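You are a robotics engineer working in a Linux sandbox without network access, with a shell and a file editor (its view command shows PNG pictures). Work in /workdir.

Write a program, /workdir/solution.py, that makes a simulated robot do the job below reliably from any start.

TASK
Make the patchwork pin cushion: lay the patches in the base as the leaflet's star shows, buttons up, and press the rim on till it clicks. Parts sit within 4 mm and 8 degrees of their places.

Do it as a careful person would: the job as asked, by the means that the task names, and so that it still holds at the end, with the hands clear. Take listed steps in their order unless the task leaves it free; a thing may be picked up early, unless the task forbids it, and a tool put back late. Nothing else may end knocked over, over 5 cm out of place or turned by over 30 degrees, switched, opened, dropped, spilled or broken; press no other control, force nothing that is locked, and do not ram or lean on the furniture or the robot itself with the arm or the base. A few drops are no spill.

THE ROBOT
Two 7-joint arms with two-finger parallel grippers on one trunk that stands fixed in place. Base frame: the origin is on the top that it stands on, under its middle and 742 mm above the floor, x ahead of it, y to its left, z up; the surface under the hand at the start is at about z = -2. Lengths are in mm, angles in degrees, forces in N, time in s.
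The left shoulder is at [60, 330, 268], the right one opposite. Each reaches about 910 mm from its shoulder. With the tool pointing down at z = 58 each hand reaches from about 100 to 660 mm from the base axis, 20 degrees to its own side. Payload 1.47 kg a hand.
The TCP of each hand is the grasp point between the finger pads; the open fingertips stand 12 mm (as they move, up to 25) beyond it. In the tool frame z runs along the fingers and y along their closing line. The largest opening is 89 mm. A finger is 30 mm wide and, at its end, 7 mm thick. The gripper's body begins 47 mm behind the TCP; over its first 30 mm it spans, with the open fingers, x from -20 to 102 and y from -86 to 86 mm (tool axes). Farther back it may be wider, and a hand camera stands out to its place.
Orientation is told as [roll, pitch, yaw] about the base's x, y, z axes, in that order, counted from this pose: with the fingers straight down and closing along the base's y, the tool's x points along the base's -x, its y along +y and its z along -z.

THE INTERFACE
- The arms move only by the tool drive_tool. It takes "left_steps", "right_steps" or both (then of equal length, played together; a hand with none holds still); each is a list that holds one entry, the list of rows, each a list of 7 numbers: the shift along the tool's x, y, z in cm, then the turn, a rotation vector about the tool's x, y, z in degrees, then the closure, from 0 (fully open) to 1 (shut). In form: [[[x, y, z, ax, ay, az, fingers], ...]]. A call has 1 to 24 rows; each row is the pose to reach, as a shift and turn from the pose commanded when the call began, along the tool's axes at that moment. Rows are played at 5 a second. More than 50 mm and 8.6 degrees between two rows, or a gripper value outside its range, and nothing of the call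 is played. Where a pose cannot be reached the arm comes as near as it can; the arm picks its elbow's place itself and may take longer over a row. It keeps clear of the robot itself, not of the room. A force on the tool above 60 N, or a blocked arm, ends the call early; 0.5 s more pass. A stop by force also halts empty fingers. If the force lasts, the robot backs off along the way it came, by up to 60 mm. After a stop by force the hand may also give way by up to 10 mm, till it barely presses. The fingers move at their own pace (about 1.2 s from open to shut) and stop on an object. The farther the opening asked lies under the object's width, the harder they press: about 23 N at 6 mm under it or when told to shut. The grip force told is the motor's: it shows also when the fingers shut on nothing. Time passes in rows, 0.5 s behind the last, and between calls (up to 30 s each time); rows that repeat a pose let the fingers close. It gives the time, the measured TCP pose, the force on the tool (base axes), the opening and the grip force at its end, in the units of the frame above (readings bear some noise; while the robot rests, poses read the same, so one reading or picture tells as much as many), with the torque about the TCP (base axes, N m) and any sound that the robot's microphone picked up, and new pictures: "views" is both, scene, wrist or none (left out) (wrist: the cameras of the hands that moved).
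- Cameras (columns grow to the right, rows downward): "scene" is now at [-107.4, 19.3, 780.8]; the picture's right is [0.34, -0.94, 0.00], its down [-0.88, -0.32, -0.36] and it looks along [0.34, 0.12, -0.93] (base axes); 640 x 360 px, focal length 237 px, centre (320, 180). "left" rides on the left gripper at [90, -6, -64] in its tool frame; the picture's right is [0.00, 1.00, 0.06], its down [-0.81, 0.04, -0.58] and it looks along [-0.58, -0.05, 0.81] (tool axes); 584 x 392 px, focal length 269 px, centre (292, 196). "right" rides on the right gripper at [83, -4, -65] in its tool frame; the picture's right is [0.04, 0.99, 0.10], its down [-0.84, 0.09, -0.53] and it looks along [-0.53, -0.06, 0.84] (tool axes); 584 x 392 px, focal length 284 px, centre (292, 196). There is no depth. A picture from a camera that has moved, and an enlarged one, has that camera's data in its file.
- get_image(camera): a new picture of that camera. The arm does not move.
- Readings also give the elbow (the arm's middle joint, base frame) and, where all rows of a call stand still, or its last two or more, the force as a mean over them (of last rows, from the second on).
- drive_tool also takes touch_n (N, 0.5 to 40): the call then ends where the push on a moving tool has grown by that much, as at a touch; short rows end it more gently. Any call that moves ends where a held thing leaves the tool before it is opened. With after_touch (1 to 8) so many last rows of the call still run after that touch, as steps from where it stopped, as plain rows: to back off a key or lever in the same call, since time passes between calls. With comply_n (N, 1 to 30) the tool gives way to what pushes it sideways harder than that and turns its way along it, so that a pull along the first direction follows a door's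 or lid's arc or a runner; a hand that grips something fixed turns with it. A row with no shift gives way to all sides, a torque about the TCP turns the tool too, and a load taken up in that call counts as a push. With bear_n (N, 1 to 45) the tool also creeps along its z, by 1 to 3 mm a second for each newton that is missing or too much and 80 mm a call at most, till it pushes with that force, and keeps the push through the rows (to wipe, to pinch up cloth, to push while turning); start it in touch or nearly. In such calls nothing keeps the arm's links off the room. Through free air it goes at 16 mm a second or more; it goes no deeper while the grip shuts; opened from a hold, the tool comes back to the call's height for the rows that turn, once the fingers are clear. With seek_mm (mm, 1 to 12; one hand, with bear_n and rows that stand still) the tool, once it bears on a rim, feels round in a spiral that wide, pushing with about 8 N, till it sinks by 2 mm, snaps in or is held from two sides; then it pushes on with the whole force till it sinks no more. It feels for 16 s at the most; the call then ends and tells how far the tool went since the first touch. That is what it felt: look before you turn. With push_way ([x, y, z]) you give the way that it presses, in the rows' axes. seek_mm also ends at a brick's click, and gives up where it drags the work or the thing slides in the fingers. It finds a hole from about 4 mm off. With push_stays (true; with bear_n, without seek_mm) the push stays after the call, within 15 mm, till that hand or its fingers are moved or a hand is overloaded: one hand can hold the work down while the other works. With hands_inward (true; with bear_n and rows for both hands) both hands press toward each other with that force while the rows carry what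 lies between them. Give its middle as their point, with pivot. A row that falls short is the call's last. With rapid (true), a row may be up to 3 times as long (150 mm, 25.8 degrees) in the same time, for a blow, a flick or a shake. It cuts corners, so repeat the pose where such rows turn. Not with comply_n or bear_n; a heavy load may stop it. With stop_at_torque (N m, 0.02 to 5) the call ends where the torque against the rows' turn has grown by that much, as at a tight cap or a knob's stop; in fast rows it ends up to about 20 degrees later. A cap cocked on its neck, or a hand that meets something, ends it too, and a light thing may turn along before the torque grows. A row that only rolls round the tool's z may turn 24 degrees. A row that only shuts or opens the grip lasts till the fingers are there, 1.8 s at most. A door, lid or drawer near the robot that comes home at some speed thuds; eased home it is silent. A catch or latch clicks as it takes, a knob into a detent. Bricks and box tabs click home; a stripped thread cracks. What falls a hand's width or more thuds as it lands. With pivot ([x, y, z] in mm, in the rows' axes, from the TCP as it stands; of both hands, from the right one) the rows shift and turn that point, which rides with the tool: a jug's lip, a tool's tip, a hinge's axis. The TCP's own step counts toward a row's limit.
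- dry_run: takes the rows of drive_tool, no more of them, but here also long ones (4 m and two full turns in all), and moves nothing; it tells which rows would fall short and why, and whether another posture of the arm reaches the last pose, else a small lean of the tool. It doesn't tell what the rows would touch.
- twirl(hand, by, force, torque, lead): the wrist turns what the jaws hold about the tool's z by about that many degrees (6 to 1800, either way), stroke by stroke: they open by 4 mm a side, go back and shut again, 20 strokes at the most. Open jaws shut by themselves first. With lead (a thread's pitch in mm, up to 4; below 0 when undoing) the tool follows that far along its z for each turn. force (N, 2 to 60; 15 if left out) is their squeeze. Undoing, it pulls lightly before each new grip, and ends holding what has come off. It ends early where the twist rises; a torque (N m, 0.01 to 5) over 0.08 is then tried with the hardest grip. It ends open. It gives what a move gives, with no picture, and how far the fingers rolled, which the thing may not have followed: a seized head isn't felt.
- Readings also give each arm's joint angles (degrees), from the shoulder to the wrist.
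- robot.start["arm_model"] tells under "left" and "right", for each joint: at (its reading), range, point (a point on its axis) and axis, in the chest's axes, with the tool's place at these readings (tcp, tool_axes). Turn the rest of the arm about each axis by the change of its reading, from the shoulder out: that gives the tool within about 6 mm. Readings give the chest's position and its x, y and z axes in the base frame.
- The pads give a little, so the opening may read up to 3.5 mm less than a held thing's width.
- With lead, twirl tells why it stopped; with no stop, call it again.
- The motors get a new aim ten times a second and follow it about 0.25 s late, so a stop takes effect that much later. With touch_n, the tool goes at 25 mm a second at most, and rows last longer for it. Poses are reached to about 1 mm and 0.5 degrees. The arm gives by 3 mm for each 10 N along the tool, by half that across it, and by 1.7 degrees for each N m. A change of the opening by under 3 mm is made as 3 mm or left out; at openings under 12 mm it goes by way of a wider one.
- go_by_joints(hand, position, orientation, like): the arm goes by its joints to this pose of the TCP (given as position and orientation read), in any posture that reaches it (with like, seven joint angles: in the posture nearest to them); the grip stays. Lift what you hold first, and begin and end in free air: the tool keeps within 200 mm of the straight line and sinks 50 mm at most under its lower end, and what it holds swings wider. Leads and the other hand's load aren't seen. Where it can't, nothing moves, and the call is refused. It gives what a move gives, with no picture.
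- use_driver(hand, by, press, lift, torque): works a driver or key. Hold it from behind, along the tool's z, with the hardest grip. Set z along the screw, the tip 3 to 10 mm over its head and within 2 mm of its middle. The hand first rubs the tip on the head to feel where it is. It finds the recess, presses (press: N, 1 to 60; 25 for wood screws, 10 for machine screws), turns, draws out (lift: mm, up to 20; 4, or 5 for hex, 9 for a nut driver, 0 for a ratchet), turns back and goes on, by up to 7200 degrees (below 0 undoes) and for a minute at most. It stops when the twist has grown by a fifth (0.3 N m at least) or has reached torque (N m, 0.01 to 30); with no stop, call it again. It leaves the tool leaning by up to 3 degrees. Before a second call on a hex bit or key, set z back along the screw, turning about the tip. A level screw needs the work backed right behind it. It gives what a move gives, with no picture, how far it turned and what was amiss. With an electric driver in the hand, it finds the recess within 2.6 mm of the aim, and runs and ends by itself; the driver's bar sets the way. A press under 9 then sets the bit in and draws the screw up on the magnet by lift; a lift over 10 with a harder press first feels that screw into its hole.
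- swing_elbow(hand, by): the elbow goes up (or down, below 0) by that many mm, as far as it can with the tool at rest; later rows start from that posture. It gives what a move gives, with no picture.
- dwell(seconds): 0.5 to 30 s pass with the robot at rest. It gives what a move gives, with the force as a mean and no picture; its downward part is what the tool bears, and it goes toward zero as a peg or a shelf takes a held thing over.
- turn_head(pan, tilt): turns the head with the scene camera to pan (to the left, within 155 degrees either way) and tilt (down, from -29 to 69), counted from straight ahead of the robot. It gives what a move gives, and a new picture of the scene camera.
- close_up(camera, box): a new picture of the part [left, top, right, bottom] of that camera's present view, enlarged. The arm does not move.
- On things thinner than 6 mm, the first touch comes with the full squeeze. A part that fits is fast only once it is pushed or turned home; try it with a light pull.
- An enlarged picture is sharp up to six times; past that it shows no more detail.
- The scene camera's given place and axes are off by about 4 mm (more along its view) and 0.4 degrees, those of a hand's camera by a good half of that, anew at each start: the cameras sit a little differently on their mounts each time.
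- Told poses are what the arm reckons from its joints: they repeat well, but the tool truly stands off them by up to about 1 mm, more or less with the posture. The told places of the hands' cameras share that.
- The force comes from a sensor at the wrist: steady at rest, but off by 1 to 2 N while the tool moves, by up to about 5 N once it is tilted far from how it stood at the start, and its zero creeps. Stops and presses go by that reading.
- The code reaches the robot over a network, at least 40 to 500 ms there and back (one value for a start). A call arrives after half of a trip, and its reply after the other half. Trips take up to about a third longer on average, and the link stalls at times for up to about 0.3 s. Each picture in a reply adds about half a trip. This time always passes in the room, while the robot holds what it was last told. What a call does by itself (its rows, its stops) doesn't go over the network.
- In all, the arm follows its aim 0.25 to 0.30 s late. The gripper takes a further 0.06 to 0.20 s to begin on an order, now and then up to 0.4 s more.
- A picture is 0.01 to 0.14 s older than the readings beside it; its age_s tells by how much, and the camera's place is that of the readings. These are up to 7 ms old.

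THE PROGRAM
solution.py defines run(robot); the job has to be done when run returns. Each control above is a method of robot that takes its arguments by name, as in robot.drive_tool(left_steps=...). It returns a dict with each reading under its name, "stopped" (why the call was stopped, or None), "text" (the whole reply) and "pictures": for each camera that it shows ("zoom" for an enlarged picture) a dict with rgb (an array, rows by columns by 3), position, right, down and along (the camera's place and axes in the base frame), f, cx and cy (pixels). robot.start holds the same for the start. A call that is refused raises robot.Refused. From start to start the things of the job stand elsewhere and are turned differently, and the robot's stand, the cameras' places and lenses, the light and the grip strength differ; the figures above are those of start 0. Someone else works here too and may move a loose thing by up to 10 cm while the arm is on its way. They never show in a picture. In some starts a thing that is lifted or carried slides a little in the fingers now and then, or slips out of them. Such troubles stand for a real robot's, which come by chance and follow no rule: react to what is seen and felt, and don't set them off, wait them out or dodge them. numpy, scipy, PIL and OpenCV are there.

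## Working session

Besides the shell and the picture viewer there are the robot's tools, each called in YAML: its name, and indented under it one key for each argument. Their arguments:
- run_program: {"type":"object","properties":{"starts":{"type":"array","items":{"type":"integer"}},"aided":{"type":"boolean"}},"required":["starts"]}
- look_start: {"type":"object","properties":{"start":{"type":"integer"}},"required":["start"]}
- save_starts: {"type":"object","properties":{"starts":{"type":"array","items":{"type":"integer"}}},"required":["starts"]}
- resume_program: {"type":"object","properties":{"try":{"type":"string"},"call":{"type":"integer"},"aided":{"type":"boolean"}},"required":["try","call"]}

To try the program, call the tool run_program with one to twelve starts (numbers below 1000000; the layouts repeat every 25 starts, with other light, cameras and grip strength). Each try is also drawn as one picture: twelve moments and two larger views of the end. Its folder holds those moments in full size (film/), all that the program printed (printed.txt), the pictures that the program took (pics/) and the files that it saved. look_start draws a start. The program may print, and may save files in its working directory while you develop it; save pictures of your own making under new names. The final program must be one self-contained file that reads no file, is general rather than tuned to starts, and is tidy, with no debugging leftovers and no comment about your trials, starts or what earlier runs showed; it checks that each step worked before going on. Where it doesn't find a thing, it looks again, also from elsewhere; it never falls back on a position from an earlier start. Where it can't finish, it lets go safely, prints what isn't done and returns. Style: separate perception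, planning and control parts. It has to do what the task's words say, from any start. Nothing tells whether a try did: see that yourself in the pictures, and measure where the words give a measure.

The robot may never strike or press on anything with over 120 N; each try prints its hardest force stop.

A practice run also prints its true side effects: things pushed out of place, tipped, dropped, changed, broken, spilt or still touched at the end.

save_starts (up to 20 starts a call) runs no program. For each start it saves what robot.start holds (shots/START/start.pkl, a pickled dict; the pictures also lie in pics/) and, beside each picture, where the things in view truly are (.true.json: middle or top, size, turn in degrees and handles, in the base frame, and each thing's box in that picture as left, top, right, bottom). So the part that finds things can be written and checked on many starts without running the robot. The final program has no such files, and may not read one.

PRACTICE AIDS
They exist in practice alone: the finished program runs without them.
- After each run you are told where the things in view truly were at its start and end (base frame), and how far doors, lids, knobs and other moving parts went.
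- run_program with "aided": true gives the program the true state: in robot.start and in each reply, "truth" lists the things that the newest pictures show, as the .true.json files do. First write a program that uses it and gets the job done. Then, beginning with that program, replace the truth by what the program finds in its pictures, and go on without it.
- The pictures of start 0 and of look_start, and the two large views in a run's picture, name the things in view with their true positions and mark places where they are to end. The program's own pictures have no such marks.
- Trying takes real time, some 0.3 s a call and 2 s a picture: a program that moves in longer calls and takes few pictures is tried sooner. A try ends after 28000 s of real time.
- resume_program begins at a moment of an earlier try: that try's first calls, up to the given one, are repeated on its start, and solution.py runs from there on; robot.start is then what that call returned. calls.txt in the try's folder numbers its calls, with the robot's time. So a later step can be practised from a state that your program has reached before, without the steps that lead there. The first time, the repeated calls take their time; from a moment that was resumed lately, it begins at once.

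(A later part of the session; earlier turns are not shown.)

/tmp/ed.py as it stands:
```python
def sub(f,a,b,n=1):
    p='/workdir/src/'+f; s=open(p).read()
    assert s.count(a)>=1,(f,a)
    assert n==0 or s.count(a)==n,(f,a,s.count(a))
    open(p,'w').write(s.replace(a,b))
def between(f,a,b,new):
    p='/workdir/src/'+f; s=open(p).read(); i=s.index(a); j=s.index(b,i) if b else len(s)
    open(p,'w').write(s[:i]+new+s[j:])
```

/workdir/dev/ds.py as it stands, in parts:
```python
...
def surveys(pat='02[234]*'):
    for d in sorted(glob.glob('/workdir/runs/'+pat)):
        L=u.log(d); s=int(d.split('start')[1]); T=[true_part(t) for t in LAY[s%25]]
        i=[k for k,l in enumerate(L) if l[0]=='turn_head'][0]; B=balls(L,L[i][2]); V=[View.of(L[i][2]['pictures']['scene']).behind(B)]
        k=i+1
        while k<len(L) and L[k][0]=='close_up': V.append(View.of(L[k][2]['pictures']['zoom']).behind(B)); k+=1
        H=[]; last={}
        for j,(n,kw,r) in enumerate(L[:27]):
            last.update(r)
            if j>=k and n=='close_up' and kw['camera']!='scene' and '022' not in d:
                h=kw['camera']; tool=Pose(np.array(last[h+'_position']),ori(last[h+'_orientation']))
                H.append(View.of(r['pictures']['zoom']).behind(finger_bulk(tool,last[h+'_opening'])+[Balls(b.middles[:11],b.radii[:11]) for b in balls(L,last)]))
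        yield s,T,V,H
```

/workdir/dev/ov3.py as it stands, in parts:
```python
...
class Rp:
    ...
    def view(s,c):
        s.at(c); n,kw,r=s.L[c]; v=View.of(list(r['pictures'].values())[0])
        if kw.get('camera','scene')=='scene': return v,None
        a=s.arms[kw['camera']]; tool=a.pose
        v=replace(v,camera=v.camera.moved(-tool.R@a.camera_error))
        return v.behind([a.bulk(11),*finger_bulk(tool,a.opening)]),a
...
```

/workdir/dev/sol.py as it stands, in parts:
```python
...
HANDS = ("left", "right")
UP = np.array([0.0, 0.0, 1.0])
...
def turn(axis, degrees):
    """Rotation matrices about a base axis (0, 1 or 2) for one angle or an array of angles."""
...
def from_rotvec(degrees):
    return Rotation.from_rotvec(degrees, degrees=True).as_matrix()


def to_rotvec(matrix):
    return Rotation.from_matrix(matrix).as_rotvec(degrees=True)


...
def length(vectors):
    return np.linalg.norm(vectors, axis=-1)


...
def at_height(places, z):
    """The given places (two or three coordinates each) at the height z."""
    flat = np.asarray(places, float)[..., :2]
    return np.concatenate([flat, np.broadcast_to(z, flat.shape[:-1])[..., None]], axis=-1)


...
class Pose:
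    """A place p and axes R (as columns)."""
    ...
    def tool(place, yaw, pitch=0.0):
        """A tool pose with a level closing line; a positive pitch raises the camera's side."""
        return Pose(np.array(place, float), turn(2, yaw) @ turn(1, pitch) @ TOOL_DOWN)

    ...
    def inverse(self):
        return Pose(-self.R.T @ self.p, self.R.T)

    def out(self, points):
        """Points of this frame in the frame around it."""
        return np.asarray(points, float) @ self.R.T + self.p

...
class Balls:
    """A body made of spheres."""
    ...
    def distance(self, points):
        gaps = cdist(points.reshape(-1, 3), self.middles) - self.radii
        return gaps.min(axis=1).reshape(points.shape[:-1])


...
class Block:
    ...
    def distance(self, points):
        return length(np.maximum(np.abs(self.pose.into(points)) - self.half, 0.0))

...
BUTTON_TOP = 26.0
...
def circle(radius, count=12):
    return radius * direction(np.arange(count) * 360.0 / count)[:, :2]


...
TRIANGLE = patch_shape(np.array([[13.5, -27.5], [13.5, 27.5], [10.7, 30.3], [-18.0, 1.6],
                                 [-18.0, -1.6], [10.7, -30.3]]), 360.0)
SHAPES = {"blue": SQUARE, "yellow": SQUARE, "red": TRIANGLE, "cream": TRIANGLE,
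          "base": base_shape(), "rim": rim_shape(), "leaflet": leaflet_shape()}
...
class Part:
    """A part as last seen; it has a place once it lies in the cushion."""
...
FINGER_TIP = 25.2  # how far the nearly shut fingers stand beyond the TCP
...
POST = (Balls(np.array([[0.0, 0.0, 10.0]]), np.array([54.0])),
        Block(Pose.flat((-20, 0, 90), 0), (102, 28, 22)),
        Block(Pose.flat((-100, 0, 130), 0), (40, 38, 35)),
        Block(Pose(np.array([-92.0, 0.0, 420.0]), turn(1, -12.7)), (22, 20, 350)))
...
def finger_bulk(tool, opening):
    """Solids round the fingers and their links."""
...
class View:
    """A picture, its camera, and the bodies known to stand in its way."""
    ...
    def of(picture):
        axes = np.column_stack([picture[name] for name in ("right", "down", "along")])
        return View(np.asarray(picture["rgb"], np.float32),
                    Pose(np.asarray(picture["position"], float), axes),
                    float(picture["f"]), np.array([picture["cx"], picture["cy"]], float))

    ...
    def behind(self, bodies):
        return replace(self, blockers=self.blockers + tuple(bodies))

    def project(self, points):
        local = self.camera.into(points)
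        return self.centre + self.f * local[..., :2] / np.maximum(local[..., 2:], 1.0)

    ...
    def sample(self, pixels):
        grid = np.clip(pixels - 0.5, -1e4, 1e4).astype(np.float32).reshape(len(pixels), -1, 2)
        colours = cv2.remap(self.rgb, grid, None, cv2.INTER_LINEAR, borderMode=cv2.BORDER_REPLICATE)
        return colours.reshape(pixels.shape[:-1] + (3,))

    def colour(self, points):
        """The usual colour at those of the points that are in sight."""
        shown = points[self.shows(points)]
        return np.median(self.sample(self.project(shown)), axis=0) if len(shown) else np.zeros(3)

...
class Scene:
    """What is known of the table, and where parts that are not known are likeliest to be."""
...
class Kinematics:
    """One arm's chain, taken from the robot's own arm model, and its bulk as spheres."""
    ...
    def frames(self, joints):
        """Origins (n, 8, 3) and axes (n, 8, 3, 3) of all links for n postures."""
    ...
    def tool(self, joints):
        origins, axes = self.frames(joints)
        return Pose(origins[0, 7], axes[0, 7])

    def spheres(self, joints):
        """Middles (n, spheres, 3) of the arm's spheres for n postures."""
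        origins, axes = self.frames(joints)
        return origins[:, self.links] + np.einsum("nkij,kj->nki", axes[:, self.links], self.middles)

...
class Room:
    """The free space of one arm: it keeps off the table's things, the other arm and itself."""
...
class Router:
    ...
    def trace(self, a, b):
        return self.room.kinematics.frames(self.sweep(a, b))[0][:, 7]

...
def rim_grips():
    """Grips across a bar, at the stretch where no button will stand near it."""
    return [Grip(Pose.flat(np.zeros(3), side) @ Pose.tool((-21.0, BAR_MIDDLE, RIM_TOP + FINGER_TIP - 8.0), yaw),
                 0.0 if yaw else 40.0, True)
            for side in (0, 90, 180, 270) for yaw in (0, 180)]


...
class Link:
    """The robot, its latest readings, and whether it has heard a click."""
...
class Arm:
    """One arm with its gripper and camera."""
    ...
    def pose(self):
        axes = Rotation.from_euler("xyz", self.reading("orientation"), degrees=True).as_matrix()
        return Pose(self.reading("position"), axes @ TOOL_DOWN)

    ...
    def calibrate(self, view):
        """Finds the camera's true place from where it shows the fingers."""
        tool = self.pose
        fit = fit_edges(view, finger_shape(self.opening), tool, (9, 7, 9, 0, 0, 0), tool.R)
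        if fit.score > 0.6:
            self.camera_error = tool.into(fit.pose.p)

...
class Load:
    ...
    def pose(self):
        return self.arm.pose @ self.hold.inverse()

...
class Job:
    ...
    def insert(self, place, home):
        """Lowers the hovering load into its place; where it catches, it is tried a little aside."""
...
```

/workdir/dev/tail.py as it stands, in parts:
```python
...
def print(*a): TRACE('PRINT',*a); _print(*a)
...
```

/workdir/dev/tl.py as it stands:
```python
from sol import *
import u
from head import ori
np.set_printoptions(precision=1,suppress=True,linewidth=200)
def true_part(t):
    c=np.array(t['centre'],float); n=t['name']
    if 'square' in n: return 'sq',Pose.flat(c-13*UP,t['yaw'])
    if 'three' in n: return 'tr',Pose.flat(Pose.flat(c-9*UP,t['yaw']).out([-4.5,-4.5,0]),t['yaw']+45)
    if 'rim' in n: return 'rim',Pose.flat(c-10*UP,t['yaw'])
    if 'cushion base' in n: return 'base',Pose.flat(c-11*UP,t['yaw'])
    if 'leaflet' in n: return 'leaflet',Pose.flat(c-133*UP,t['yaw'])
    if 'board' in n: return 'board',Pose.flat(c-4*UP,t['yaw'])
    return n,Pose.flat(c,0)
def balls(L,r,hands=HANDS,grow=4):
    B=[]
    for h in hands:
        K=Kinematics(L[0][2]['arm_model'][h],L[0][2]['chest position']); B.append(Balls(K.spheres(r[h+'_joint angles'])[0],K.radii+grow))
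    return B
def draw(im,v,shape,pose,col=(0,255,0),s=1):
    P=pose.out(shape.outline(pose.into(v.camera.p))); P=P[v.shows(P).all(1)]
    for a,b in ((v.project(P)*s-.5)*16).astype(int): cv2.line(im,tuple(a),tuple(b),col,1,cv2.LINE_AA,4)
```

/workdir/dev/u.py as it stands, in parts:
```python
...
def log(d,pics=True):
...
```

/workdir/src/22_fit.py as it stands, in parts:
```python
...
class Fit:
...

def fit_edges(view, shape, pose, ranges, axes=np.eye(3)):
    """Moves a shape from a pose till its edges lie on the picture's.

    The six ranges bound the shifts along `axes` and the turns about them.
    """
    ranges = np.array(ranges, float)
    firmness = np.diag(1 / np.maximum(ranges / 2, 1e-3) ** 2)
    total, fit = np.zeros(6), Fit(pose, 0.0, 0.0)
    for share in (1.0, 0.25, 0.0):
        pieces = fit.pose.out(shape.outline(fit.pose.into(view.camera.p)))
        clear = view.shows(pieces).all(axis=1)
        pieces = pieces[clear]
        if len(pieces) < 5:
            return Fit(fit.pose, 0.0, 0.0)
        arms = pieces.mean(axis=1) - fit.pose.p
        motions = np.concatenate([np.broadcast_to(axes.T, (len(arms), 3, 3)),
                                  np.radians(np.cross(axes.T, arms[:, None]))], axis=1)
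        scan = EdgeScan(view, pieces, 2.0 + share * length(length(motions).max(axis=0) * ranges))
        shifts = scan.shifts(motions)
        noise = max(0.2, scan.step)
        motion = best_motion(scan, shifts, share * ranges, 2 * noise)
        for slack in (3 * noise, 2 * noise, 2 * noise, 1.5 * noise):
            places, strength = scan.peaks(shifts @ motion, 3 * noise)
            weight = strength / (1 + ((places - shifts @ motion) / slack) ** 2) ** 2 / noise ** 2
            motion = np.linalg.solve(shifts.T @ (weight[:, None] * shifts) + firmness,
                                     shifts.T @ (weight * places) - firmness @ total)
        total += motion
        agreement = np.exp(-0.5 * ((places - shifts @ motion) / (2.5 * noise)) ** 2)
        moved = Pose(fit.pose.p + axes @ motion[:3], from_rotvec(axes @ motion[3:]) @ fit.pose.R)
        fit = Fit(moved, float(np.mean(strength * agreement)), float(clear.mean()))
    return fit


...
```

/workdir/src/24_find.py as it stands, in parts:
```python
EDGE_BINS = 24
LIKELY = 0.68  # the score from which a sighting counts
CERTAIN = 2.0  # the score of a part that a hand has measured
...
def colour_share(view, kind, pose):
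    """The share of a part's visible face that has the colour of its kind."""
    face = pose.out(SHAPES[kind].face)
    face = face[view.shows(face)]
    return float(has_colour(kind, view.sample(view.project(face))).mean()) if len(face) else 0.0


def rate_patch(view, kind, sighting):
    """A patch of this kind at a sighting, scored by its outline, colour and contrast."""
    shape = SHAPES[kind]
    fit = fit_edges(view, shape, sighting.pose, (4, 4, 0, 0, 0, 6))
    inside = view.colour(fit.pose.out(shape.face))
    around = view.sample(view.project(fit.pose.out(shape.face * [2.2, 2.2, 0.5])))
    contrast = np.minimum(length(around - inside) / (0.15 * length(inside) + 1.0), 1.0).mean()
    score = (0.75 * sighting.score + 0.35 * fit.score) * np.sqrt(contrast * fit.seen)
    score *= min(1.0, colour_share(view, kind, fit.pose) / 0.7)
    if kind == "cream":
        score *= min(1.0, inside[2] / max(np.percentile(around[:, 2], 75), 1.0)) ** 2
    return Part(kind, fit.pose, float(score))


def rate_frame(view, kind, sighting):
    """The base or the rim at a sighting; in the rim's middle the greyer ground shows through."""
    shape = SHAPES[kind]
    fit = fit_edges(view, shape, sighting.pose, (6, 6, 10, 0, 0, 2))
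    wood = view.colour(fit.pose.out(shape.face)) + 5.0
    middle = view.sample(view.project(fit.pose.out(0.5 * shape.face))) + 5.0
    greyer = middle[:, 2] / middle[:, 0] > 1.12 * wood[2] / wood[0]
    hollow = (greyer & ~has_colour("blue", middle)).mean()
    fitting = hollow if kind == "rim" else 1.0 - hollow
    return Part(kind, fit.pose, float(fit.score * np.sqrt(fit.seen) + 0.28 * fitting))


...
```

```bash
cd /workdir && for s in 1 2 4 8 10 11 9; do echo "== $s"; grep -A9 "inspect rim" runs/022_start$s/trace.txt | head -9 | cut -c1-150; done
```

```text
== 1
#297 469s inspect rim <526.6 -391.3 2.2 y19.2 t0.0> fit<519.2 -388.5 -0.4 y20.1 t0.3> s0.77 v0.74
#300 476s gripped 22.1 27.7 <519.2 -388.5 -0.4 y20.1 t0.3>
#303 481s load fit<381.8 -176.7 66.7 y-79.2 t1.8> s0.70 v0.39 <0.1 0.3 -2.1 y-0.1 t1.6>
#304 481s base fit<341.5 -147.3 0.8 y10.4 t0.0> s0.75 v0.45 <0.4 1.9 0.9 y-0.1 t0.0>
#306 484s load fit<341.7 -147.3 32.4 y-79.7 t0.2> s0.73 v0.43 <0.1 0.2 0.5 y0.1 t0.1>
#308 489s lower <-0.0 0.3 0.5 y0.0 t0.1> [ 0.2 -0.2  0.2]
#311 492s base fit<342.0 -147.2 11.2 y-79.5 t0.1> s0.77 v0.70 <0.0 0.3 -1.2 y0.0 t0.0>
#311 492s plainly fit<342.1 -147.4 11.8 y-79.5 t0.0> s0.68 v0.68 fit<342.0 -147.1 10.9 y-79.5 t0.3> s0.77 v0.70
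#311 492s laid rim fit<342.1 -147.4 11.8 y-79.5 t0.0> s0.68 v0.68 fit<342.1 -147.4 11.8 y-79.5 t0.0> s0.68 v0.68 [ 0.6 -0.2 -0. ] <0.2 0.3 -0.0 y0.0 t
== 2
#333 579s inspect rim <516.4 267.7 -3.2 y73.0 t0.0> fit<516.1 272.3 1.7 y72.9 t0.3> s0.78 v0.61
#336 585s gripped 22.0 28.0 <516.2 272.5 1.7 y72.9 t0.3>
#339 590s load fit<565.3 33.0 71.1 y-12.1 t0.7> s0.71 v0.33 <-0.1 -0.0 1.0 y-0.2 t0.4>
#340 590s base fit<592.7 -6.7 2.3 y77.8 t0.0> s0.67 v0.38 <0.8 -0.5 0.6 y-0.3 t0.0>
#342 593s load fit<592.3 -6.4 32.9 y-12.1 t1.0> s0.72 v0.33 <-0.1 -0.8 0.1 y-0.1 t0.7>
#344 597s lower <0.3 0.6 10.3 y-0.0 t0.1> [0.2 0.7 0.2]
#347 600s load fit<592.8 -5.5 33.1 y-12.3 t0.4> s0.71 v0.37 <-0.1 0.3 0.1 y0.1 t0.1>
#349 603s lower <-0.1 -0.9 9.6 y0.1 t0.5> [-0.3  0.9 -0.2]
#352 606s load fit<592.6 -8.1 33.0 y-12.3 t0.1> s0.71 v0.37 <-0.1 -0.2 0.1 y-0.2 t0.1>
== 4
#412 714s inspect rim <486.0 -210.8 0.9 y37.4 t0.0> fit<482.7 -205.0 -0.7 y37.6 t0.1> s0.70 v0.89
#415 721s gripped 21.8 27.6 <482.8 -204.9 -0.7 y37.6 t0.1>
#418 726s load fit<336.6 27.1 68.9 y10.9 t0.2> s0.66 v0.47 <0.1 -0.1 -0.1 y0.3 t0.3>
#419 726s base fit<297.8 54.3 1.0 y10.6 t0.0> s0.51 v0.49 <0.9 -0.3 0.9 y-0.0 t0.0>
#421 729s load fit<297.5 54.2 32.5 y10.3 t0.8> s0.70 v0.50 <-0.4 -0.2 0.8 y-0.3 t0.8>
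#423 733s lower <0.6 -0.3 9.7 y0.2 t0.2> [-0.1  0.4 -0.4]
#426 736s load fit<298.7 54.8 32.5 y10.5 t0.8> s0.68 v0.46 <0.2 -0.0 0.0 y0.3 t0.6>
#428 740s lower <-0.2 0.2 9.7 y-0.2 t0.3> [-0.1  0.5  0.4]
#431 742s load fit<295.4 54.2 32.6 y10.3 t0.9> s0.70 v0.50 <-0.3 -0.2 0.4 y-0.1 t0.5>
== 8
#489 921s inspect rim <434.5 -175.6 -3.4 y11.2 t0.0> fit<431.4 -176.5 -1.9 y11.3 t0.7> s0.69 v0.74
#492 929s gripped 22.0 27.8 <431.8 -176.5 -1.9 y11.3 t0.7>
#495 934s load fit<234.0 17.6 69.1 y97.5 t6.7> s0.63 v0.42 <-0.3 2.5 0.2 y0.0 t6.6>
#496 934s base fit<267.0 55.6 0.4 y7.6 t0.0> s0.69 v0.42 <1.1 -0.5 0.7 y0.1 t0.0>
#498 938s load fit<267.1 55.7 32.0 y97.1 t0.2> s0.68 v0.39 <0.1 -0.2 1.3 y-0.4 t0.4>
#500 943s lower <0.2 0.1 7.2 y-0.1 t0.7> [ 0.3 -0.5  2.1]
#503 947s base fit<266.9 55.8 18.4 y97.5 t0.7> s0.40 v0.78 <0.0 -0.0 -0.2 y0.0 t0.0>
#503 947s plainly fit<267.4 55.5 11.4 y97.7 t0.0> s0.61 v0.79 fit<267.6 55.8 10.2 y97.6 t0.6> s0.72 v0.76
#503 947s laid rim fit<267.4 55.5 11.4 y97.7 t0.0> s0.61 v0.79 fit<267.4 55.5 11.4 y97.7 t0.0> s0.61 v0.79 [ 0.3 -0.2 -0. ] <-0.3 -0.4 -0.0 y0.2 t0.0>
== 10
#340 571s inspect rim <457.4 -303.7 -9.2 y86.2 t0.0> fit<446.0 -303.1 0.7 y85.3 t3.2> s0.67 v0.86
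#343 577s gripped 21.8 21.1 <446.7 -303.1 0.6 y85.3 t3.2>
#346 582s load fit<273.7 -26.4 72.0 y179.3 t0.3> s0.64 v0.43 <-0.3 -0.1 0.1 y-0.1 t0.4>
#347 582s base fit<307.2 6.9 1.7 y-0.6 t0.0> s0.66 v0.45 <-0.4 0.3 -1.1 y-0.0 t0.0>
#349 585s load fit<307.4 6.9 32.7 y179.8 t0.5> s0.76 v0.43 <-0.3 0.1 -0.1 y0.2 t0.3>
#351 588s lower <-0.7 -0.5 11.4 y-0.2 t0.3> [0.  0.  0.5]
#354 590s load fit<307.9 6.7 31.9 y179.8 t0.3> s0.75 v0.43 <0.1 0.1 -0.4 y0.0 t0.1>
#356 596s lower <0.5 0.4 0.0 y0.3 t0.2> [ 0.  -0.3  0.7]
#359 599s base fit<307.5 6.6 12.8 y179.6 t0.2> s0.77 v0.88 <0.7 -0.1 0.1 y-0.1 t0.0>
== 11
#378 605s inspect rim <756.4 -1.6 -10.2 y80.5 t0.0> fit<755.8 5.2 -0.2 y80.6 t0.6> s0.76 v0.57
#381 611s gripped 22.0 28.3 <755.8 5.2 -0.2 y80.6 t0.6>
#384 617s load fit<589.7 -226.1 66.8 y-59.8 t2.0> s0.70 v0.36 <-0.5 0.4 -2.7 y-0.2 t1.9>
#385 617s base fit<542.5 -215.7 1.0 y30.3 t0.0> s0.73 v0.46 <-0.7 -1.0 0.9 y0.0 t0.0>
#387 620s load fit<542.1 -215.8 31.8 y-60.0 t0.8> s0.71 v0.32 <0.4 -0.2 -0.5 y-0.2 t0.5>
#389 624s lower <-0.1 0.6 8.4 y-0.3 t0.3> [ 0.7 -0.2  0.6]
#392 626s load fit<543.5 -214.7 32.0 y-59.5 t0.3> s0.70 v0.36 <-0.3 -0.0 0.1 y-0.1 t0.1>
#394 630s lower <0.4 -0.6 9.3 y0.0 t0.2> [-0.2 -0.4  0.6]
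#397 632s load fit<540.8 -216.6 32.3 y-59.5 t0.4> s0.70 v0.32 <-0.4 0.1 -0.2 y0.1 t0.1>
== 9
#813 1767s inspect rim <471.2 339.9 -9.8 y82.2 t0.0> fit<467.3 360.1 -0.5 y82.4 t0.4> s0.69 v0.43
#813 1767s PRINT Setback: the rim lies otherwise than planned for
#816 1772s base fit<563.5 79.0 1.2 y82.9 t0.0> s0.74 v0.56 <0.1 -0.1 0.4 y0.3 t0.0>
#816 1772s plainly fit<544.6 22.4 11.2 y37.7 t0.0> s0.67 v1.00 fit<544.1 21.1 4.5 y37.1 t0.8> s0.74 v1.00
#816 1772s laid cream fit<544.6 22.4 11.2 y37.7 t0.0> s0.67 v1.00 fit<544.6 22.4 11.2 y37.7 t0.0> s0.67 v1.00 [-0.6  1.9  0. ] <0.2 0.1 -0.0 y0.5 t0.0
#816 1772s plainly fit<507.4 96.5 11.2 y-50.8 t0.0> s0.68 v1.00 fit<505.9 97.1 5.0 y-50.5 t0.5> s0.74 v1.00
#816 1772s laid cream fit<507.4 96.5 11.2 y-50.8 t0.0> s0.68 v1.00 fit<507.4 96.5 11.2 y-50.8 t0.0> s0.68 v1.00 [ 0.5 -0.1 -0. ] <0.1 0.1 -0.0 y0.6 t0
#816 1772s plainly fit<618.6 61.1 11.2 y129.2 t0.0> s0.68 v1.00 fit<619.9 60.6 5.1 y129.0 t0.4> s0.75 v1.00
#816 1772s laid cream fit<618.6 61.1 11.2 y129.2 t0.0> s0.68 v1.00 fit<618.6 61.1 11.2 y129.2 t0.0> s0.68 v1.00 [-1.1  1.   0. ] <0.1 -0.1 -0.0 y-0.4 
```

```bash
cd /workdir && cat /tmp/s.py; python /tmp/s.py 022 | cut -c1-230 | head -50
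```

```text
import sys,glob; sys.path.insert(0,'dev')
from tl import *
import re
np.set_printoptions(precision=0)
for d in sorted(glob.glob('runs/%s*'%sys.argv[1])):
    L=u.log(d,False); last={}
    for i,(n,kw,r) in enumerate(L):
        h=kw.get('hand') or ('left' if 'left_steps' in kw else 'right')
        A=np.array
        if n=='drive_tool' and 'out of reach' in r.get('text','') or 'blocked' in (r.get('stopped') or ''):
            print(d[5:],i,n,h,A(last[h+'_position']),A(last[h+'_orientation']),A(last[h+'_joint angles']),'->',A(r[h+'_position']),A(r[h+'_joint angles']),A(kw.get('like',[])),A(r[h+'_wrist_force']))
            print('     ',[l[:260] for l in r['text'].split('\n') if 'reach' in l or 'blocked' in l])
        last.update(r)
022_start13 87 drive_tool left [878. 206.  62.] [  0.  30. 172.] [ 9. 72.  0. 44.  0. 35.  0.] -> [887. 206.  42.] [ 9. 83. -0. 26.  0. 41.  0.] [] [1. 0. 2.]
      ['left hand out of reach, approached as far as the arm can: row 14 (row 14: the arm is stretched; short by 3.0 mm and 0.0 degrees)']
022_start4 261 drive_tool right [ 195. -348.   53.] [  0. -12. 100.] [ 59. -31. -69. 164. 150. -36. -80.] -> [ 195. -347.   51.] [ 59. -31. -70. 164. 150. -36. -80.] [] [-0.  0.  0.]
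      ["right hand out of reach, approached as far as the arm can: row 4 (row 4: the arm would meet the robot's body; short by 5.0 mm and 0.0 degrees)"]
022_start4 268 drive_tool right [ 194. -348.   52.] [  0. -12.  99.] [ 68. -52. -70. 169. 128. -49. -51.] -> [ 195. -348.   51.] [ 68. -52. -71. 169. 128. -49. -51.] [] [-0.  0.  0.]
      ["right hand out of reach, approached as far as the arm can: row 4 (row 4: the arm would meet the robot's body; short by 5.0 mm and 0.0 degrees)"]
022_start7 1428 go_by_joints left [213. 209. 244.] [ 18. -46. 130.] [ 77. -16. -42. 131.   0. 109.  -2.] -> [ 89. 140. 235.] [ 95. -26. -27. 140.   6.  99. -44.] [ 138.  -39.    0.  150.   16.   81. -132.] [-3. -1.  1.]
      ['stopped (right hand): the arm was blocked; the commanded pose is now the measured one']
022_start7 1682 go_by_joints right [-205. -130.  232.] [   0.   20. -173.] [ 99. -21.  47. 130.   1.  80. 135.] -> [-176. -114.  249.] [ 97. -23.  44. 129.  -1.  83. 134.] [ 80. -37.   8. 119.  -1.  89. 123.] [-0. -1. -1.]
      ["stopped (right hand): the arm was blocked (arm near the robot's body); the commanded pose is now the measured one"]
022_start8 73 drive_tool left [170. 365.  60.] [   0.  -12. -176.] [  75.  -32.  -71.  165.  142.  -47. -135.] -> [167. 365.  48.] [  78.  -30.  -75.  166.  140.  -43. -134.] [] [ 0. -0. -0.]
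      ["left hand out of reach, approached as far as the arm can: row 10 (row 10: the arm would meet the robot's body; short by 4.0 mm and 0.0 degrees)"]
022_start8 155 drive_tool right [  46. -209.   54.] [-0. 30. 21.] [ 121.   28.  -74.  161. -134.  -54.  -22.] -> [  44. -210.   49.] [ 119.   28.  -73.  162. -132.  -54.  -23.] [] [0. 0. 0.]
      ["right hand out of reach, approached as far as the arm can: row 6 (row 6: the arm would meet the robot's body; short by 4.0 mm and 0.0 degrees)"]
022_start8 161 drive_tool right [  47. -209.   54.] [ 0. 30. 21.] [  99.   15.  -51.  159. -146.  -46.   -5.] -> [  44. -210.   49.] [  99.   16.  -50.  159. -144.  -45.   -7.] [] [0. 0. 0.]
      ["right hand out of reach, approached as far as the arm can: row 6 (row 6: the arm would meet the robot's body; short by 4.0 mm and 0.0 degrees)"]
022_start9 103 drive_tool left [888. 313.  57.] [   0.   30. -176.] [ -0.  73.   5.  42. -12.  36.  12.] -> [896. 314.  38.] [ 1. 86.  3. 22. -8. 43.  9.] [] [-0.  0. -0.]
      ['left hand out of reach, approached as far as the arm can: row 13 (row 13: the arm is stretched; short by 4.0 mm and 0.0 degrees)']
```

```bash
cd /workdir && cat dev/gj.py | head -20; python dev/gj.py 022_start4 255 282 | cut -c1-200; python dev/gj.py 022_start8 68 85| cut -c1-200;  python dev/gj.py 022_start8 150 180| cut -c1-200; grep -h "visit failed" runs/022*/trace.txt | sed 's/^[^ ]* [^ ]* //; s/\[.*//; s/[0-9]\+/N/g' | sort | uniq -c
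```

```text
import sys; sys.path.insert(0,'/workdir/dev')
from tl import *
np.set_printoptions(precision=0,suppress=True,linewidth=200)
L=u.log('/workdir/runs/'+sys.argv[1],False); a,b=int(sys.argv[2]),int(sys.argv[3]); last={}
for i,(n,kw,r) in enumerate(L):
    if n=='go_by_joints' and a<=i<=b:
        h=kw['hand']; A=np.array
        print(i,h,'from',A(last[h+'_position']),A(last[h+'_joint angles']),'to',A(kw['position']),A(kw['orientation']),A(kw['like']),'REFUSED' if 'refused' in r else ('dq',A(r[h+'_joint angles'])-kw['like'],'dp',A(r[h+'_position'])-kw['position'],round(r['time']-last['time'],1)))
    last.update(r)
255 right from [ 472. -124.  207.] [ 47. -15. -11. 150.  80.  -1.  20.] to [ 191. -344.  111.] [ 0. -0. 84.] [ 31. -31. -25. 164. 163. -46. -62.] REFUSED
256 right from [ 472. -124.  207.] [ 47. -15. -11. 150.  80.  -1.  20.] to [ 191. -344.  111.] [ 0. -0. 99.] [ 59. -43. -40. 167. 147. -53. -51.] REFUSED
257 right from [ 472. -124.  207.] [ 47. -15. -11. 150.  80.  -1.  20.] to [ 410. -368.  167.] [-35.   5.  94.] [ 46. -28. -32. 155. 117. -26. -31.] ('dq', array([ 0., -0., -0.,  0., -0., -0.,  0.]), 
258 right from [ 410. -368.  167.] [ 46. -28. -32. 156. 117. -26. -31.] to [ 194. -359.  114.] [  0. -12.  99.] [ 45. -41. -54. 161. 154. -52. -82.] ('dq', array([ 1., -1., -1.,  0., -1., -0.,  1.]), 
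263 right from [ 194. -347.  106.] [ 48. -40. -53. 162. 155. -49. -80.] to [ 194. -343.  100.] [-0. -0. 85.] [ 77. -55. -51. 170. 134. -62. -16.] REFUSED
264 right from [ 194. -347.  106.] [ 48. -40. -53. 162. 155. -49. -80.] to [ 194. -343.  100.] [ -0.   0. 100.] [ 77. -55. -51. 170. 134. -62. -31.] REFUSED
265 right from [ 194. -347.  106.] [ 48. -40. -53. 162. 155. -49. -80.] to [ 197. -358.  103.] [ -0. -12. 100.] [ 63. -61. -61. 165. 136. -62. -55.] ('dq', array([-1.,  1.,  0., -0.,  1.,  1., -1.]), 
270 right from [ 195. -348.  107.] [ 63. -59. -58. 165. 139. -60. -54.] to [ 217. -379.  107.] [21.  3.  4.] [ 60. -49. -75. 152. 147. -57.  12.] ('dq', array([-1.,  1.,  0., -0.,  1.,  0., -1.]), 'dp
271 right from [ 216. -379.  108.] [ 59. -49. -75. 152. 148. -57.  11.] to [ 201. -385.  104.] [ -0.  30. -81.] [ 56. -46. -86. 149. 155. -57.  77.] ('dq', array([ 0.,  1., -0., -0.,  1.,  0., -1.]), 
278 right from [ 202. -384.  104.] [ 56. -45. -87. 148. 156. -56.  76.] to [ 307. -120.  100.] [-14. -23.  86.] [ 97. -19. -48. 153. 137. -17.   3.] ('dq', array([ 1., -0., -1.,  0., -1., -0.,  1.]), 
279 right from [ 307. -120.  100.] [ 98. -19. -48. 153. 136. -17.   5.] to [294. 111. 113.] [   0.   30. -110.] [134.  18. -67. 138.  76.  16. -70.] ('dq', array([-4., -3.,  5.,  0., -3., -2.,  2.]), 
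68 left from [ 35. 849. 320.] [  22.  -20. -111.   92.   -3.   80.  -84.] to [439. 741. 329.] [-11.  53. 158.] [ 35. -21. -88. 115.  38.  46. -96.] ('dq', array([-0., -2.,  1.,  0., -2., -1.,  1.]), '
69 left from [438. 742. 328.] [ 35. -23. -88. 116.  36.  45. -95.] to [551. 494. 240.] [  5.  57. 174.] [  48.  -23.  -66.  139.   78.   11. -108.] ('dq', array([-1.,  1.,  0., -0.,  1.,  1., -1.]), '
70 left from [551. 496. 240.] [  47.  -22.  -66.  139.   79.   12. -109.] to [181. 367. 114.] [  -0.  -12. -175.] [  65.  -38.  -59.  160.  148.  -59. -138.] ('dq', array([ 1., -1., -1., -0., -1., -0.
75 left from [167. 364. 107.] [  64.  -40.  -57.  163.  147.  -59. -136.] to [180. 369. 110.] [   0.  -12. -161.] [  68.  -47.  -62.  161.  143.  -63. -120.] ('dq', array([ 0., -0., -0., -0., -0., -0.
82 left from [179. 370. 111.] [  68.  -47.  -62.  161.  142.  -63. -119.] to [372.  98.  97.] [  31.   13. -167.] [ 97. -14. -53. 156.  95.  -3. -43.] REFUSED
84 left from [179. 370. 110.] [  68.  -47.  -62.  161.  142.  -63. -119.] to [445. 209. 305.] [  59.   -6. -107.] [ 37. -38.   0. 158.  95. -14.  11.] REFUSED
150 right from [ 320. -885.  335.] [  50.  -12. -106.  107.  -40.   43.  -68.] to [ 624. -547.  317.] [  51.  -27. -100.] [  79.    0. -106.  123.  -73.    2.  -49.] ('dq', array([-5., -1.,  6., -1., 
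151 right from [ 625. -546.  317.] [  74.   -1. -100.  123.  -76.    4.  -47.] to [ 440. -116.  162.] [ 31. -16. -23.] [ 108.   13. -100.  139. -109.  -32.  -31.] ('dq', array([-1.,  1.,  1.,  0.,  1.
152 right from [ 440. -115.  163.] [ 107.   14. -100.  139. -107.  -33.  -32.] to [  73. -195.  116.] [ 0. 30. 21.] [ 136.   26.  -94.  155. -144.  -66.  -13.] ('dq', array([ 0., -0., -0., -0., -0.,  
157 right from [  44. -210.  107.] [ 148.   23. -101.  160. -144.  -62.   -9.] to [  64. -199.  103.] [-1. 32. 19.] [ 124.   12.  -77.  154. -152.  -58.    2.] ('dq', array([-2., -1.,  3., -0., -1.,  
158 right from [  64. -198.  104.] [ 122.   11.  -74.  154. -153.  -57.    4.] to [  73. -199.  104.] [ 0. 30. 21.] [ 109.    5.  -60.  153. -159.  -55.    9.] ('dq', array([-4., -1.,  4., -0., -1.,  
163 right from [  44. -210.  106.] [ 107.   -3.  -51.  157. -162.  -52.   20.] to [153. -84. 161.] [ 23. -15.  76.] [  64.   -8.  -24.  144. -148.  -49.  -62.] ('dq', array([-2.,  0.,  1., -0.,  0., -
164 right from [153. -84. 161.] [  62.   -7.  -23.  144. -148.  -50.  -63.] to [  43. -202.  103.] [   0.  -12. -129.] [  74.  -14.    7.  159. -170.  -46. -158.] ('dq', array([ 0.,  0., -0., -0.,  0.
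171 right from [  42. -201.  103.] [  74.  -14.    8.  158. -170.  -46. -158.] to [140. -81. 106.] [  0.  -7. 166.] [  74.    2.  -11.  138. -169.  -42. -112.] ('dq', array([-6.,  0.,  6., -0., -0., -
172 right from [141. -81. 106.] [  68.    2.   -5.  138. -169.  -42. -112.] to [224.   1. 110.] [  0. -12. 113.] [  74.   13.  -23.  123. -156.  -42.  -78.] ('dq', array([-2.,  0.,  2., -0., -1.,  0.,
     21 visit failed go_by_joints was refused: it found no way there; nothing moved 
      1 visit failed stopped (right hand): the arm was blocked; the commanded pose is now the measured one 
```

```bash
cd /workdir && cat > /tmp/g.py <<'E'
import sys,glob; sys.path.insert(0,'dev')
from tl import *
np.set_printoptions(precision=0)
OK=[];NO=[]
for d in sorted(glob.glob('runs/%s*'%sys.argv[1])):
    L=u.log(d,False); last={}
    K={h:Kinematics(L[0][2]['arm_model'][h],L[0][2]['chest position']) for h in HANDS}
    for i,(n,kw,r) in enumerate(L):
        if n=='go_by_joints':
            h=kw['hand']; a=np.array(last[h+'_joint angles']); b=np.array(kw['like'])
            tr=K[h].frames(np.linspace(a,b,30))[0][:,7]; bow=length(tr-np.linspace(tr[0],tr[-1],30)).max(); sink=min(tr[0,2],tr[-1,2])-tr[:,2].min()
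            rm=Room(K[h],Scene(),Balls(np.array([[5000.,0,0]]),np.array([1.]))); S=K[h].spheres(np.linspace(a,b,30)); p,q=rm.pairs; own=(length(S[:,p]-S[:,q])-rm.radii[p]-rm.radii[q]).min(1)
            post=(np.min([x.distance(S) for x in POST],0)-rm.radii)[:,3:].min()
            row=(d[5:],i,h[0],a,b,'bow %.0f sink %.0f own %.0f %.0f post %.0f'%(bow,sink,own.min(),own[-1],post))
            if 'refused' in r: NO.append(row)
            else: OK.append(row+(np.abs(np.array(r[h+'_joint angles'])-b).max(),))
        last.update(r)
for r in NO: print(*r)
print(len(OK)); print('far off:')
for r in OK:
    if r[-1]>15: print(*r)
print(sum(60<abs(r[4][4])<110 and abs(r[4][5])<25 for r in OK))
E
python /tmp/g.py "02[234]"
```

```text
022_start12 1004 r [ 149.  -46.    1.  153.   16.   86. -133.] [123. -22. -32. 137.  10.  74. -82.] bow 56 sink 0 own 75 169 post -40
022_start4 255 r [ 47. -15. -11. 150.  80.  -1.  20.] [ 31. -31. -25. 164. 163. -46. -62.] bow 118 sink 1 own 13 13 post 195
022_start4 256 r [ 47. -15. -11. 150.  80.  -1.  20.] [ 59. -43. -40. 167. 147. -53. -51.] bow 102 sink 0 own 14 14 post 205
022_start4 263 r [ 48. -40. -53. 162. 155. -49. -80.] [ 77. -55. -51. 170. 134. -62. -16.] bow 10 sink 0 own 13 16 post 207
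022_start4 264 r [ 48. -40. -53. 162. 155. -49. -80.] [ 77. -55. -51. 170. 134. -62. -31.] bow 10 sink 0 own 15 17 post 207
022_start8 82 l [  68.  -47.  -62.  161.  142.  -63. -119.] [ 97. -14. -53. 156.  95.  -3. -43.] bow 97 sink 5 own 38 107 post 224
022_start8 84 l [  68.  -47.  -62.  161.  142.  -63. -119.] [ 37. -38.   0. 158.  95. -14.  11.] bow 92 sink 0 own 38 104 post 198
022_start8 86 l [  68.  -47.  -62.  161.  142.  -63. -119.] [ 109.   -2.  -66.  147.   92.   -7. -126.] bow 99 sink 18 own 38 144 post 227
022_start8 88 l [  68.  -47.  -62.  161.  142.  -63. -119.] [111.  -4. -67. 142. 105.   6. -26.] bow 109 sink 18 own 38 156 post 227
022_start8 90 l [  68.  -47.  -62.  161.  142.  -63. -119.] [112.  -5. -69. 143. 112.  -7.  15.] bow 82 sink 18 own 38 155 post 227
022_start8 93 l [  68.  -47.  -62.  161.  142.  -63. -119.] [ 10. -36.  -8. 159.  93.  -9. -25.] bow 58 sink 1 own 38 97 post 190
022_start8 95 l [  68.  -47.  -62.  161.  142.  -63. -119.] [107. -16. -79. 135.  93.   2. -73.] bow 98 sink 16 own 38 172 post 227
022_start8 98 l [  85.   -9.  -61.  123.  115.  -20. -102.] [ 96.  31. -55.  87.  86.  24. -83.] bow 107 sink 0 own 178 208 post 163
022_start8 100 l [  85.   -8.  -61.  123.  115.  -20. -102.] [134.  17. -88. 141.  82.  14. -99.] bow 45 sink 0 own 160 160 post 195
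022_start8 102 l [  85.   -8.  -61.  123.  115.  -20. -102.] [133.   8. -90. 140.  77.  14. -27.] bow 45 sink 0 own 162 162 post 243
022_start8 105 l [  85.   -8.  -61.  123.  115.  -20. -102.] [ 49. -16. -32. 147.  70.  -0.  -6.] bow 19 sink 0 own 144 144 post 207
022_start8 107 l [  85.   -8.  -61.  123.  115.  -20. -102.] [ 45. -15. -26. 144.  68.  -1. -34.] bow 19 sink 0 own 151 151 post 204
022_start8 109 l [  85.   -8.  -61.  123.  115.  -20. -102.] [106.   8. -63. 136.  58.   4. -80.] bow 45 sink 0 own 172 172 post 247
022_start8 111 l [  85.   -8.  -61.  123.  115.  -20. -102.] [ 112.    6.  -68.  135.   66.    8. -108.] bow 46 sink 0 own 174 174 post 249
022_start8 113 l [  85.   -8.  -61.  123.  115.  -20. -102.] [ 41. -17. -27. 147.  69.   3.  21.] bow 21 sink 0 own 144 144 post 200
022_start8 116 l [  85.   -8.  -61.  123.  115.  -20. -102.] [ 32. -15. -20. 146.  77.   7.  -3.] bow 21 sink 0 own 146 146 post 195
2338
far off:
022_start1 237 l [ 51.   9. -25. 107.  -1.  57.  46.] [ 44.   0. -57. 102.  -0.  65.  46.] bow 33 sink 0 own 197 197 post 202 15.95
022_start10 31 l [ 11.  -2.   1. 140.   0.  42. -89.] [  42.   -2.    1.  140.   -0.   42. -152.] bow 15 sink 0 own 160 161 post 176 15.01280349916982
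022_start12 839 r [  72.  -21.   -0.  137.   19.   73. -117.] [116. -60. -40. 131. -77.  19. -11.] bow 65 sink 0 own 169 183 post 64 90.40700645229532
022_start12 1036 r [  52.    6.  -20.  106.   20.   88. -132.] [  46.   -2.  -56.  101.   14.   86. -118.] bow 35 sink 0 own 167 177 post 205 18.5
022_start13 700 l [ 47. -40. -82. 105.   2.  80.  47.] [ 70. -64. -51. 118.   2.  79.   5.] bow 53 sink 0 own 183 183 post 205 17.682931580126308
022_start7 1428 l [ 77. -16. -42. 131.   0. 109.  -2.] [ 138.  -39.    0.  150.   16.   81. -132.] bow 95 sink 0 own 101 105 post -13 87.07066150354012
022_start7 1682 r [ 99. -21.  47. 130.   1.  80. 135.] [ 80. -37.   8. 119.  -1.  89. 123.] bow 49 sink 0 own 144 172 post -40 36.108163676924825
022_start9 35 l [ 24.  -8. -56. 112.   2.  53.  42.] [ 31.   1.  -4. 132.   3.  27.  -6.] bow 76 sink 0 own 181 181 post 193 18.7912392178647
023_start46 19 l [-12. -11.   6. 131. -18.  69. 122.] [ 42.  -1.  14. 127.   3.  34.  -6.] bow 91 sink 11 own 182 191 post 192 15.054506208391196
024_start36 4 l [  12.   11.   26.   85.   -5.   84. -141.] [  12.   -3.  -38.   89.   -2.   82. -116.] bow 78 sink 0 own 166 180 post 192 15.7
19
```

```bash
cd /workdir && cat > /tmp/e.py <<'E'
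import sys; sys.path.insert(0,'dev')
from ed import *
# pivot
sub('22_fit.py','''def fit_edges(view, shape, pose, ranges, axes=np.eye(3)):
    """Moves a shape from a pose till its edges lie on the picture's.

    The six ranges bound the shifts along `axes` and the turns about them.
    """
    ranges = np.array(ranges, float)
''','''def fit_edges(view, shape, pose, ranges, axes=np.eye(3), pivot=np.zeros(3)):
    """Moves a shape from a pose till its edges lie on the picture's.

    The six ranges bound the shifts along `axes` and the turns about them,
    which go round the shape's point `pivot`.
    """
    ranges = np.array(ranges, float)
''')
sub('22_fit.py','arms = pieces.mean(axis=1) - fit.pose.p','arms = pieces.mean(axis=1) - fit.pose.out(pivot)')
sub('22_fit.py','''        moved = Pose(fit.pose.p + axes @ motion[:3], from_rotvec(axes @ motion[3:]) @ fit.pose.R)
''','''        turned = from_rotvec(axes @ motion[3:]) @ fit.pose.R
        moved = Pose(fit.pose.out(pivot) + axes @ motion[:3] - turned @ pivot, turned)
''')
between('24_find.py','def rate_patch(','def rate_frame(','''def rate_patch(view, kind, sighting):
    """A patch of this kind at a sighting, scored by its outline and colour."""
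    fit = fit_edges(view, SHAPES[kind], sighting.pose, (4, 4, 0, 0, 0, 6))
    score = (0.55 * sighting.score + 0.65 * fit.score) * np.sqrt(fit.seen)
    score *= min(1.0, colour_share(view, kind, fit.pose) / 0.7)
    return Part(kind, fit.pose, float(score - (cream_doubt(view, fit.pose) if kind == "cream" else 0.0)))


def cream_doubt(view, pose):
    """Much has cream's hue; a patch is also paler than its ground, which is plain, and like its button."""
    face = view.colour(pose.out(TRIANGLE.face)) + 1.0
    button = view.sample(view.project(pose.out([BUTTON_TOP * UP])))[0]
    ground = view.sample(view.project(pose.out(at_height(circle(42.0, 48), 0.0)))) + 1.0
    roughness = np.median(length(ground - np.roll(ground, 3, axis=0)) / length(ground))
    doubts = (roughness - 0.04, length(button - face) / length(face) - 0.08,
              1.0 - face[2] / np.percentile(ground[:, 2], 60))
    return np.clip(doubts, 0.0, 0.12).sum()


''')
sub('24_find.py','LIKELY = 0.68','LIKELY = 0.66')
E
python /tmp/e.py && dev/build.sh && cat > /tmp/h.py <<'E'
import sys,glob,re; sys.path.insert(0,'/workdir/dev')
from ds import *
S=SHAPES['rim']
class R0:
    class Refused(Exception): pass
for s in (1,2,4,8,9,10,11):
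    d='runs/022_start%d'%s; L=u.log(d); T=open(d+'/trace.txt').read().split('\n'); rim=False; calls=[]
    for l in T:
        if ' inspect ' in l: rim='inspect rim' in l
        if rim and ' load fit' in l: calls.append(int(l.split()[0][1:]))
    r=R0(); r.start=L[0][2]; link=Link(r); arms={h:Arm(link,h) for h in HANDS}
    for a in arms.values(): a.calibrate(a.lens)
    for c in calls[:2]+calls[2:14:4]:
        link.readings.update(L[c][2]); arm=arms[L[c][1]['camera']]; tool=arm.pose
        if arm.camera_error is None: continue
        v=View.of(L[c][2]['pictures']['zoom']); v=replace(v,camera=v.camera.moved(-tool.R@arm.camera_error)).behind(finger_bulk(tool,arm.opening))
        t=[x for x in L[c][2]['truth'] if 'rim' in x['name']]
        if not t: continue
        tp=true_part(t[0])[1]
        g=min(rim_grips(),key=lambda g:length((tool@g.tool.inverse()).p-tp.p)); p=tool@g.tool.inverse(); lv=turn(2,tool.yaw); pv=g.tool.out([0,0,FINGER_TIP-4])
        e=lambda f:'%s s%.2f r%s'%((f.pose.out([0,0,10])-t[0]['centre'])@lv,f.score,to_rotvec(f.pose.R@p.R.T)@lv)
        print(s,c,g.cost,e(Fit(p,0,0))[:18],'|',' | '.join(e(fit_edges(v,S,p,rg,lv,pv)) for rg in ((6,.5,0,8,0,1.5),(6,.5,0,8,4,1.5),(6,.5,6,8,4,1.5))))
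E
python /tmp/h.py
```

```text
1 303 0.0 [ -13.3 -250.9  20 | [ -13.3 -250.9  203.5] s0.00 r[0. 0. 0.] | [ -13.3 -250.9  203.5] s0.00 r[0. 0. 0.] | [ -13.3 -250.9  203.5] s0.00 r[0. 0. 0.]
1 306 0.0 [  26.7 -280.9  23 | [  26.7 -280.9  238.5] s0.00 r[0. 0. 0.] | [  26.7 -280.9  238.5] s0.00 r[0. 0. 0.] | [  26.7 -280.9  238.5] s0.00 r[0. 0. 0.]
2 339 0.0 [-158.1 -131.4  14 | [-158.1 -131.4  141.9] s0.00 r[0. 0. 0.] | [-158.1 -131.4  141.9] s0.00 r[0. 0. 0.] | [-158.1 -131.4  141.9] s0.00 r[0. 0. 0.]
2 342 0.0 [-185.2  -92.5  17 | [-185.2  -92.5  179.9] s0.00 r[0. 0. 0.] | [-185.2  -92.5  179.9] s0.00 r[0. 0. 0.] | [-185.2  -92.5  179.9] s0.00 r[0. 0. 0.]
2 347 0.0 [-185.2  -93.5  17 | [-185.2  -93.5  179.9] s0.00 r[0. 0. 0.] | [-185.2  -93.5  179.9] s0.00 r[0. 0. 0.] | [-185.2  -93.5  179.9] s0.00 r[0. 0. 0.]
4 418 0.0 [ 19.8 -48.4 196.8 | [ 19.8 -48.4 196.8] s0.00 r[0. 0. 0.] | [ 19.8 -48.4 196.8] s0.00 r[0. 0. 0.] | [ 19.8 -48.4 196.8] s0.00 r[0. 0. 0.]
4 421 0.0 [ 58.7 -75.4 233.8 | [ 58.7 -75.4 233.8] s0.00 r[0. 0. 0.] | [ 58.7 -75.4 233.8] s0.00 r[0. 0. 0.] | [ 58.7 -75.4 233.8] s0.00 r[0. 0. 0.]
4 426 0.0 [ 57.7 -76.4 233.8 | [ 57.7 -76.4 233.8] s0.00 r[0. 0. 0.] | [ 57.7 -76.4 233.8] s0.00 r[0. 0. 0.] | [ 57.7 -76.4 233.8] s0.00 r[0. 0. 0.]
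8 495 0.0 [127.4 -19.4 239.4 | [127.4 -19.4 239.4] s0.00 r[0. 0. 0.] | [127.4 -19.4 239.4] s0.00 r[0. 0. 0.] | [127.4 -19.4 239.4] s0.00 r[0. 0. 0.]
8 498 0.0 [ 95.4 -57.4 277.4 | [ 95.4 -57.4 277.4] s0.00 r[0. 0. 0.] | [ 95.4 -57.4 277.4] s0.00 r[0. 0. 0.] | [ 95.4 -57.4 277.4] s0.00 r[0. 0. 0.]
9 824 40.0 [-25.4 171.4 140.3 | [-25.4 171.4 140.3] s0.00 r[0. 0. 0.] | [-25.4 171.4 140.3] s0.00 r[0. 0. 0.] | [-25.4 171.4 140.3] s0.00 r[0. 0. 0.]
9 827 40.0 [-54.4 213.4 179.3 | [-54.4 213.4 179.3] s0.00 r[0. 0. 0.] | [-54.4 213.4 179.3] s0.00 r[0. 0. 0.] | [-54.4 213.4 179.3] s0.00 r[0. 0. 0.]
9 832 40.0 [-54.4 213.4 181.3 | [-54.4 213.4 181.3] s0.00 r[0. 0. 0.] | [-54.4 213.4 181.3] s0.00 r[0. 0. 0.] | [-54.4 213.4 181.3] s0.00 r[0. 0. 0.]
9 852 40.0 [-52.4 216.4 182.3 | [-52.4 216.4 182.3] s0.00 r[0. 0. 0.] | [-52.4 216.4 182.3] s0.00 r[0. 0. 0.] | [-52.4 216.4 182.3] s0.00 r[0. 0. 0.]
9 886 40.0 [-54.4 214.4 181.3 | [-54.4 214.4 181.3] s0.00 r[0. 0. 0.] | [-54.4 214.4 181.3] s0.00 r[0. 0. 0.] | [-54.4 214.4 181.3] s0.00 r[0. 0. 0.]
10 346 0.0 [120.4 -96.8 136.  | [120.4 -96.8 136. ] s0.00 r[0. 0. 0.] | [120.4 -96.8 136. ] s0.00 r[0. 0. 0.] | [120.4 -96.8 136. ] s0.00 r[0. 0. 0.]
10 349 0.0 [  87.4 -130.8  17 | [  87.4 -130.8  175. ] s0.00 r[0. 0. 0.] | [  87.4 -130.8  175. ] s0.00 r[0. 0. 0.] | [  87.4 -130.8  175. ] s0.00 r[0. 0. 0.]
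10 354 0.0 [  86.4 -130.8  17 | [  86.4 -130.8  176. ] s0.00 r[0. 0. 0.] | [  86.4 -130.8  176. ] s0.00 r[0. 0. 0.] | [  86.4 -130.8  176. ] s0.00 r[0. 0. 0.]
11 384 0.0 [-216.2 -201.2  17 | [-216.2 -201.2  171.5] s0.00 r[0. 0. 0.] | [-216.2 -201.2  171.5] s0.00 r[0. 0. 0.] | [-216.2 -201.2  171.5] s0.00 r[0. 0. 0.]
11 387 0.0 [-169.2 -212.2  20 | [-169.2 -212.2  206.5] s0.00 r[0. 0. 0.] | [-169.2 -212.2  206.5] s0.00 r[0. 0. 0.] | [-169.2 -212.2  206.5] s0.00 r[0. 0. 0.]
11 392 0.0 [-170.2 -213.2  20 | [-170.2 -213.2  205.5] s0.00 r[0. 0. 0.] | [-170.2 -213.2  205.5] s0.00 r[0. 0. 0.] | [-170.2 -213.2  205.5] s0.00 r[0. 0. 0.]
11 412 0.0 [-167.2 -213.2  20 | [-167.2 -213.2  205.5] s0.00 r[0. 0. 0.] | [-167.2 -213.2  205.5] s0.00 r[0. 0. 0.] | [-167.2 -213.2  205.5] s0.00 r[0. 0. 0.]
11 466 0.0 [-168.2 -217.2  20 | [-168.2 -217.2  209.5] s0.00 r[0. 0. 0.] | [-168.2 -217.2  209.5] s0.00 r[0. 0. 0.] | [-168.2 -217.2  209.5] s0.00 r[0. 0. 0.]
```

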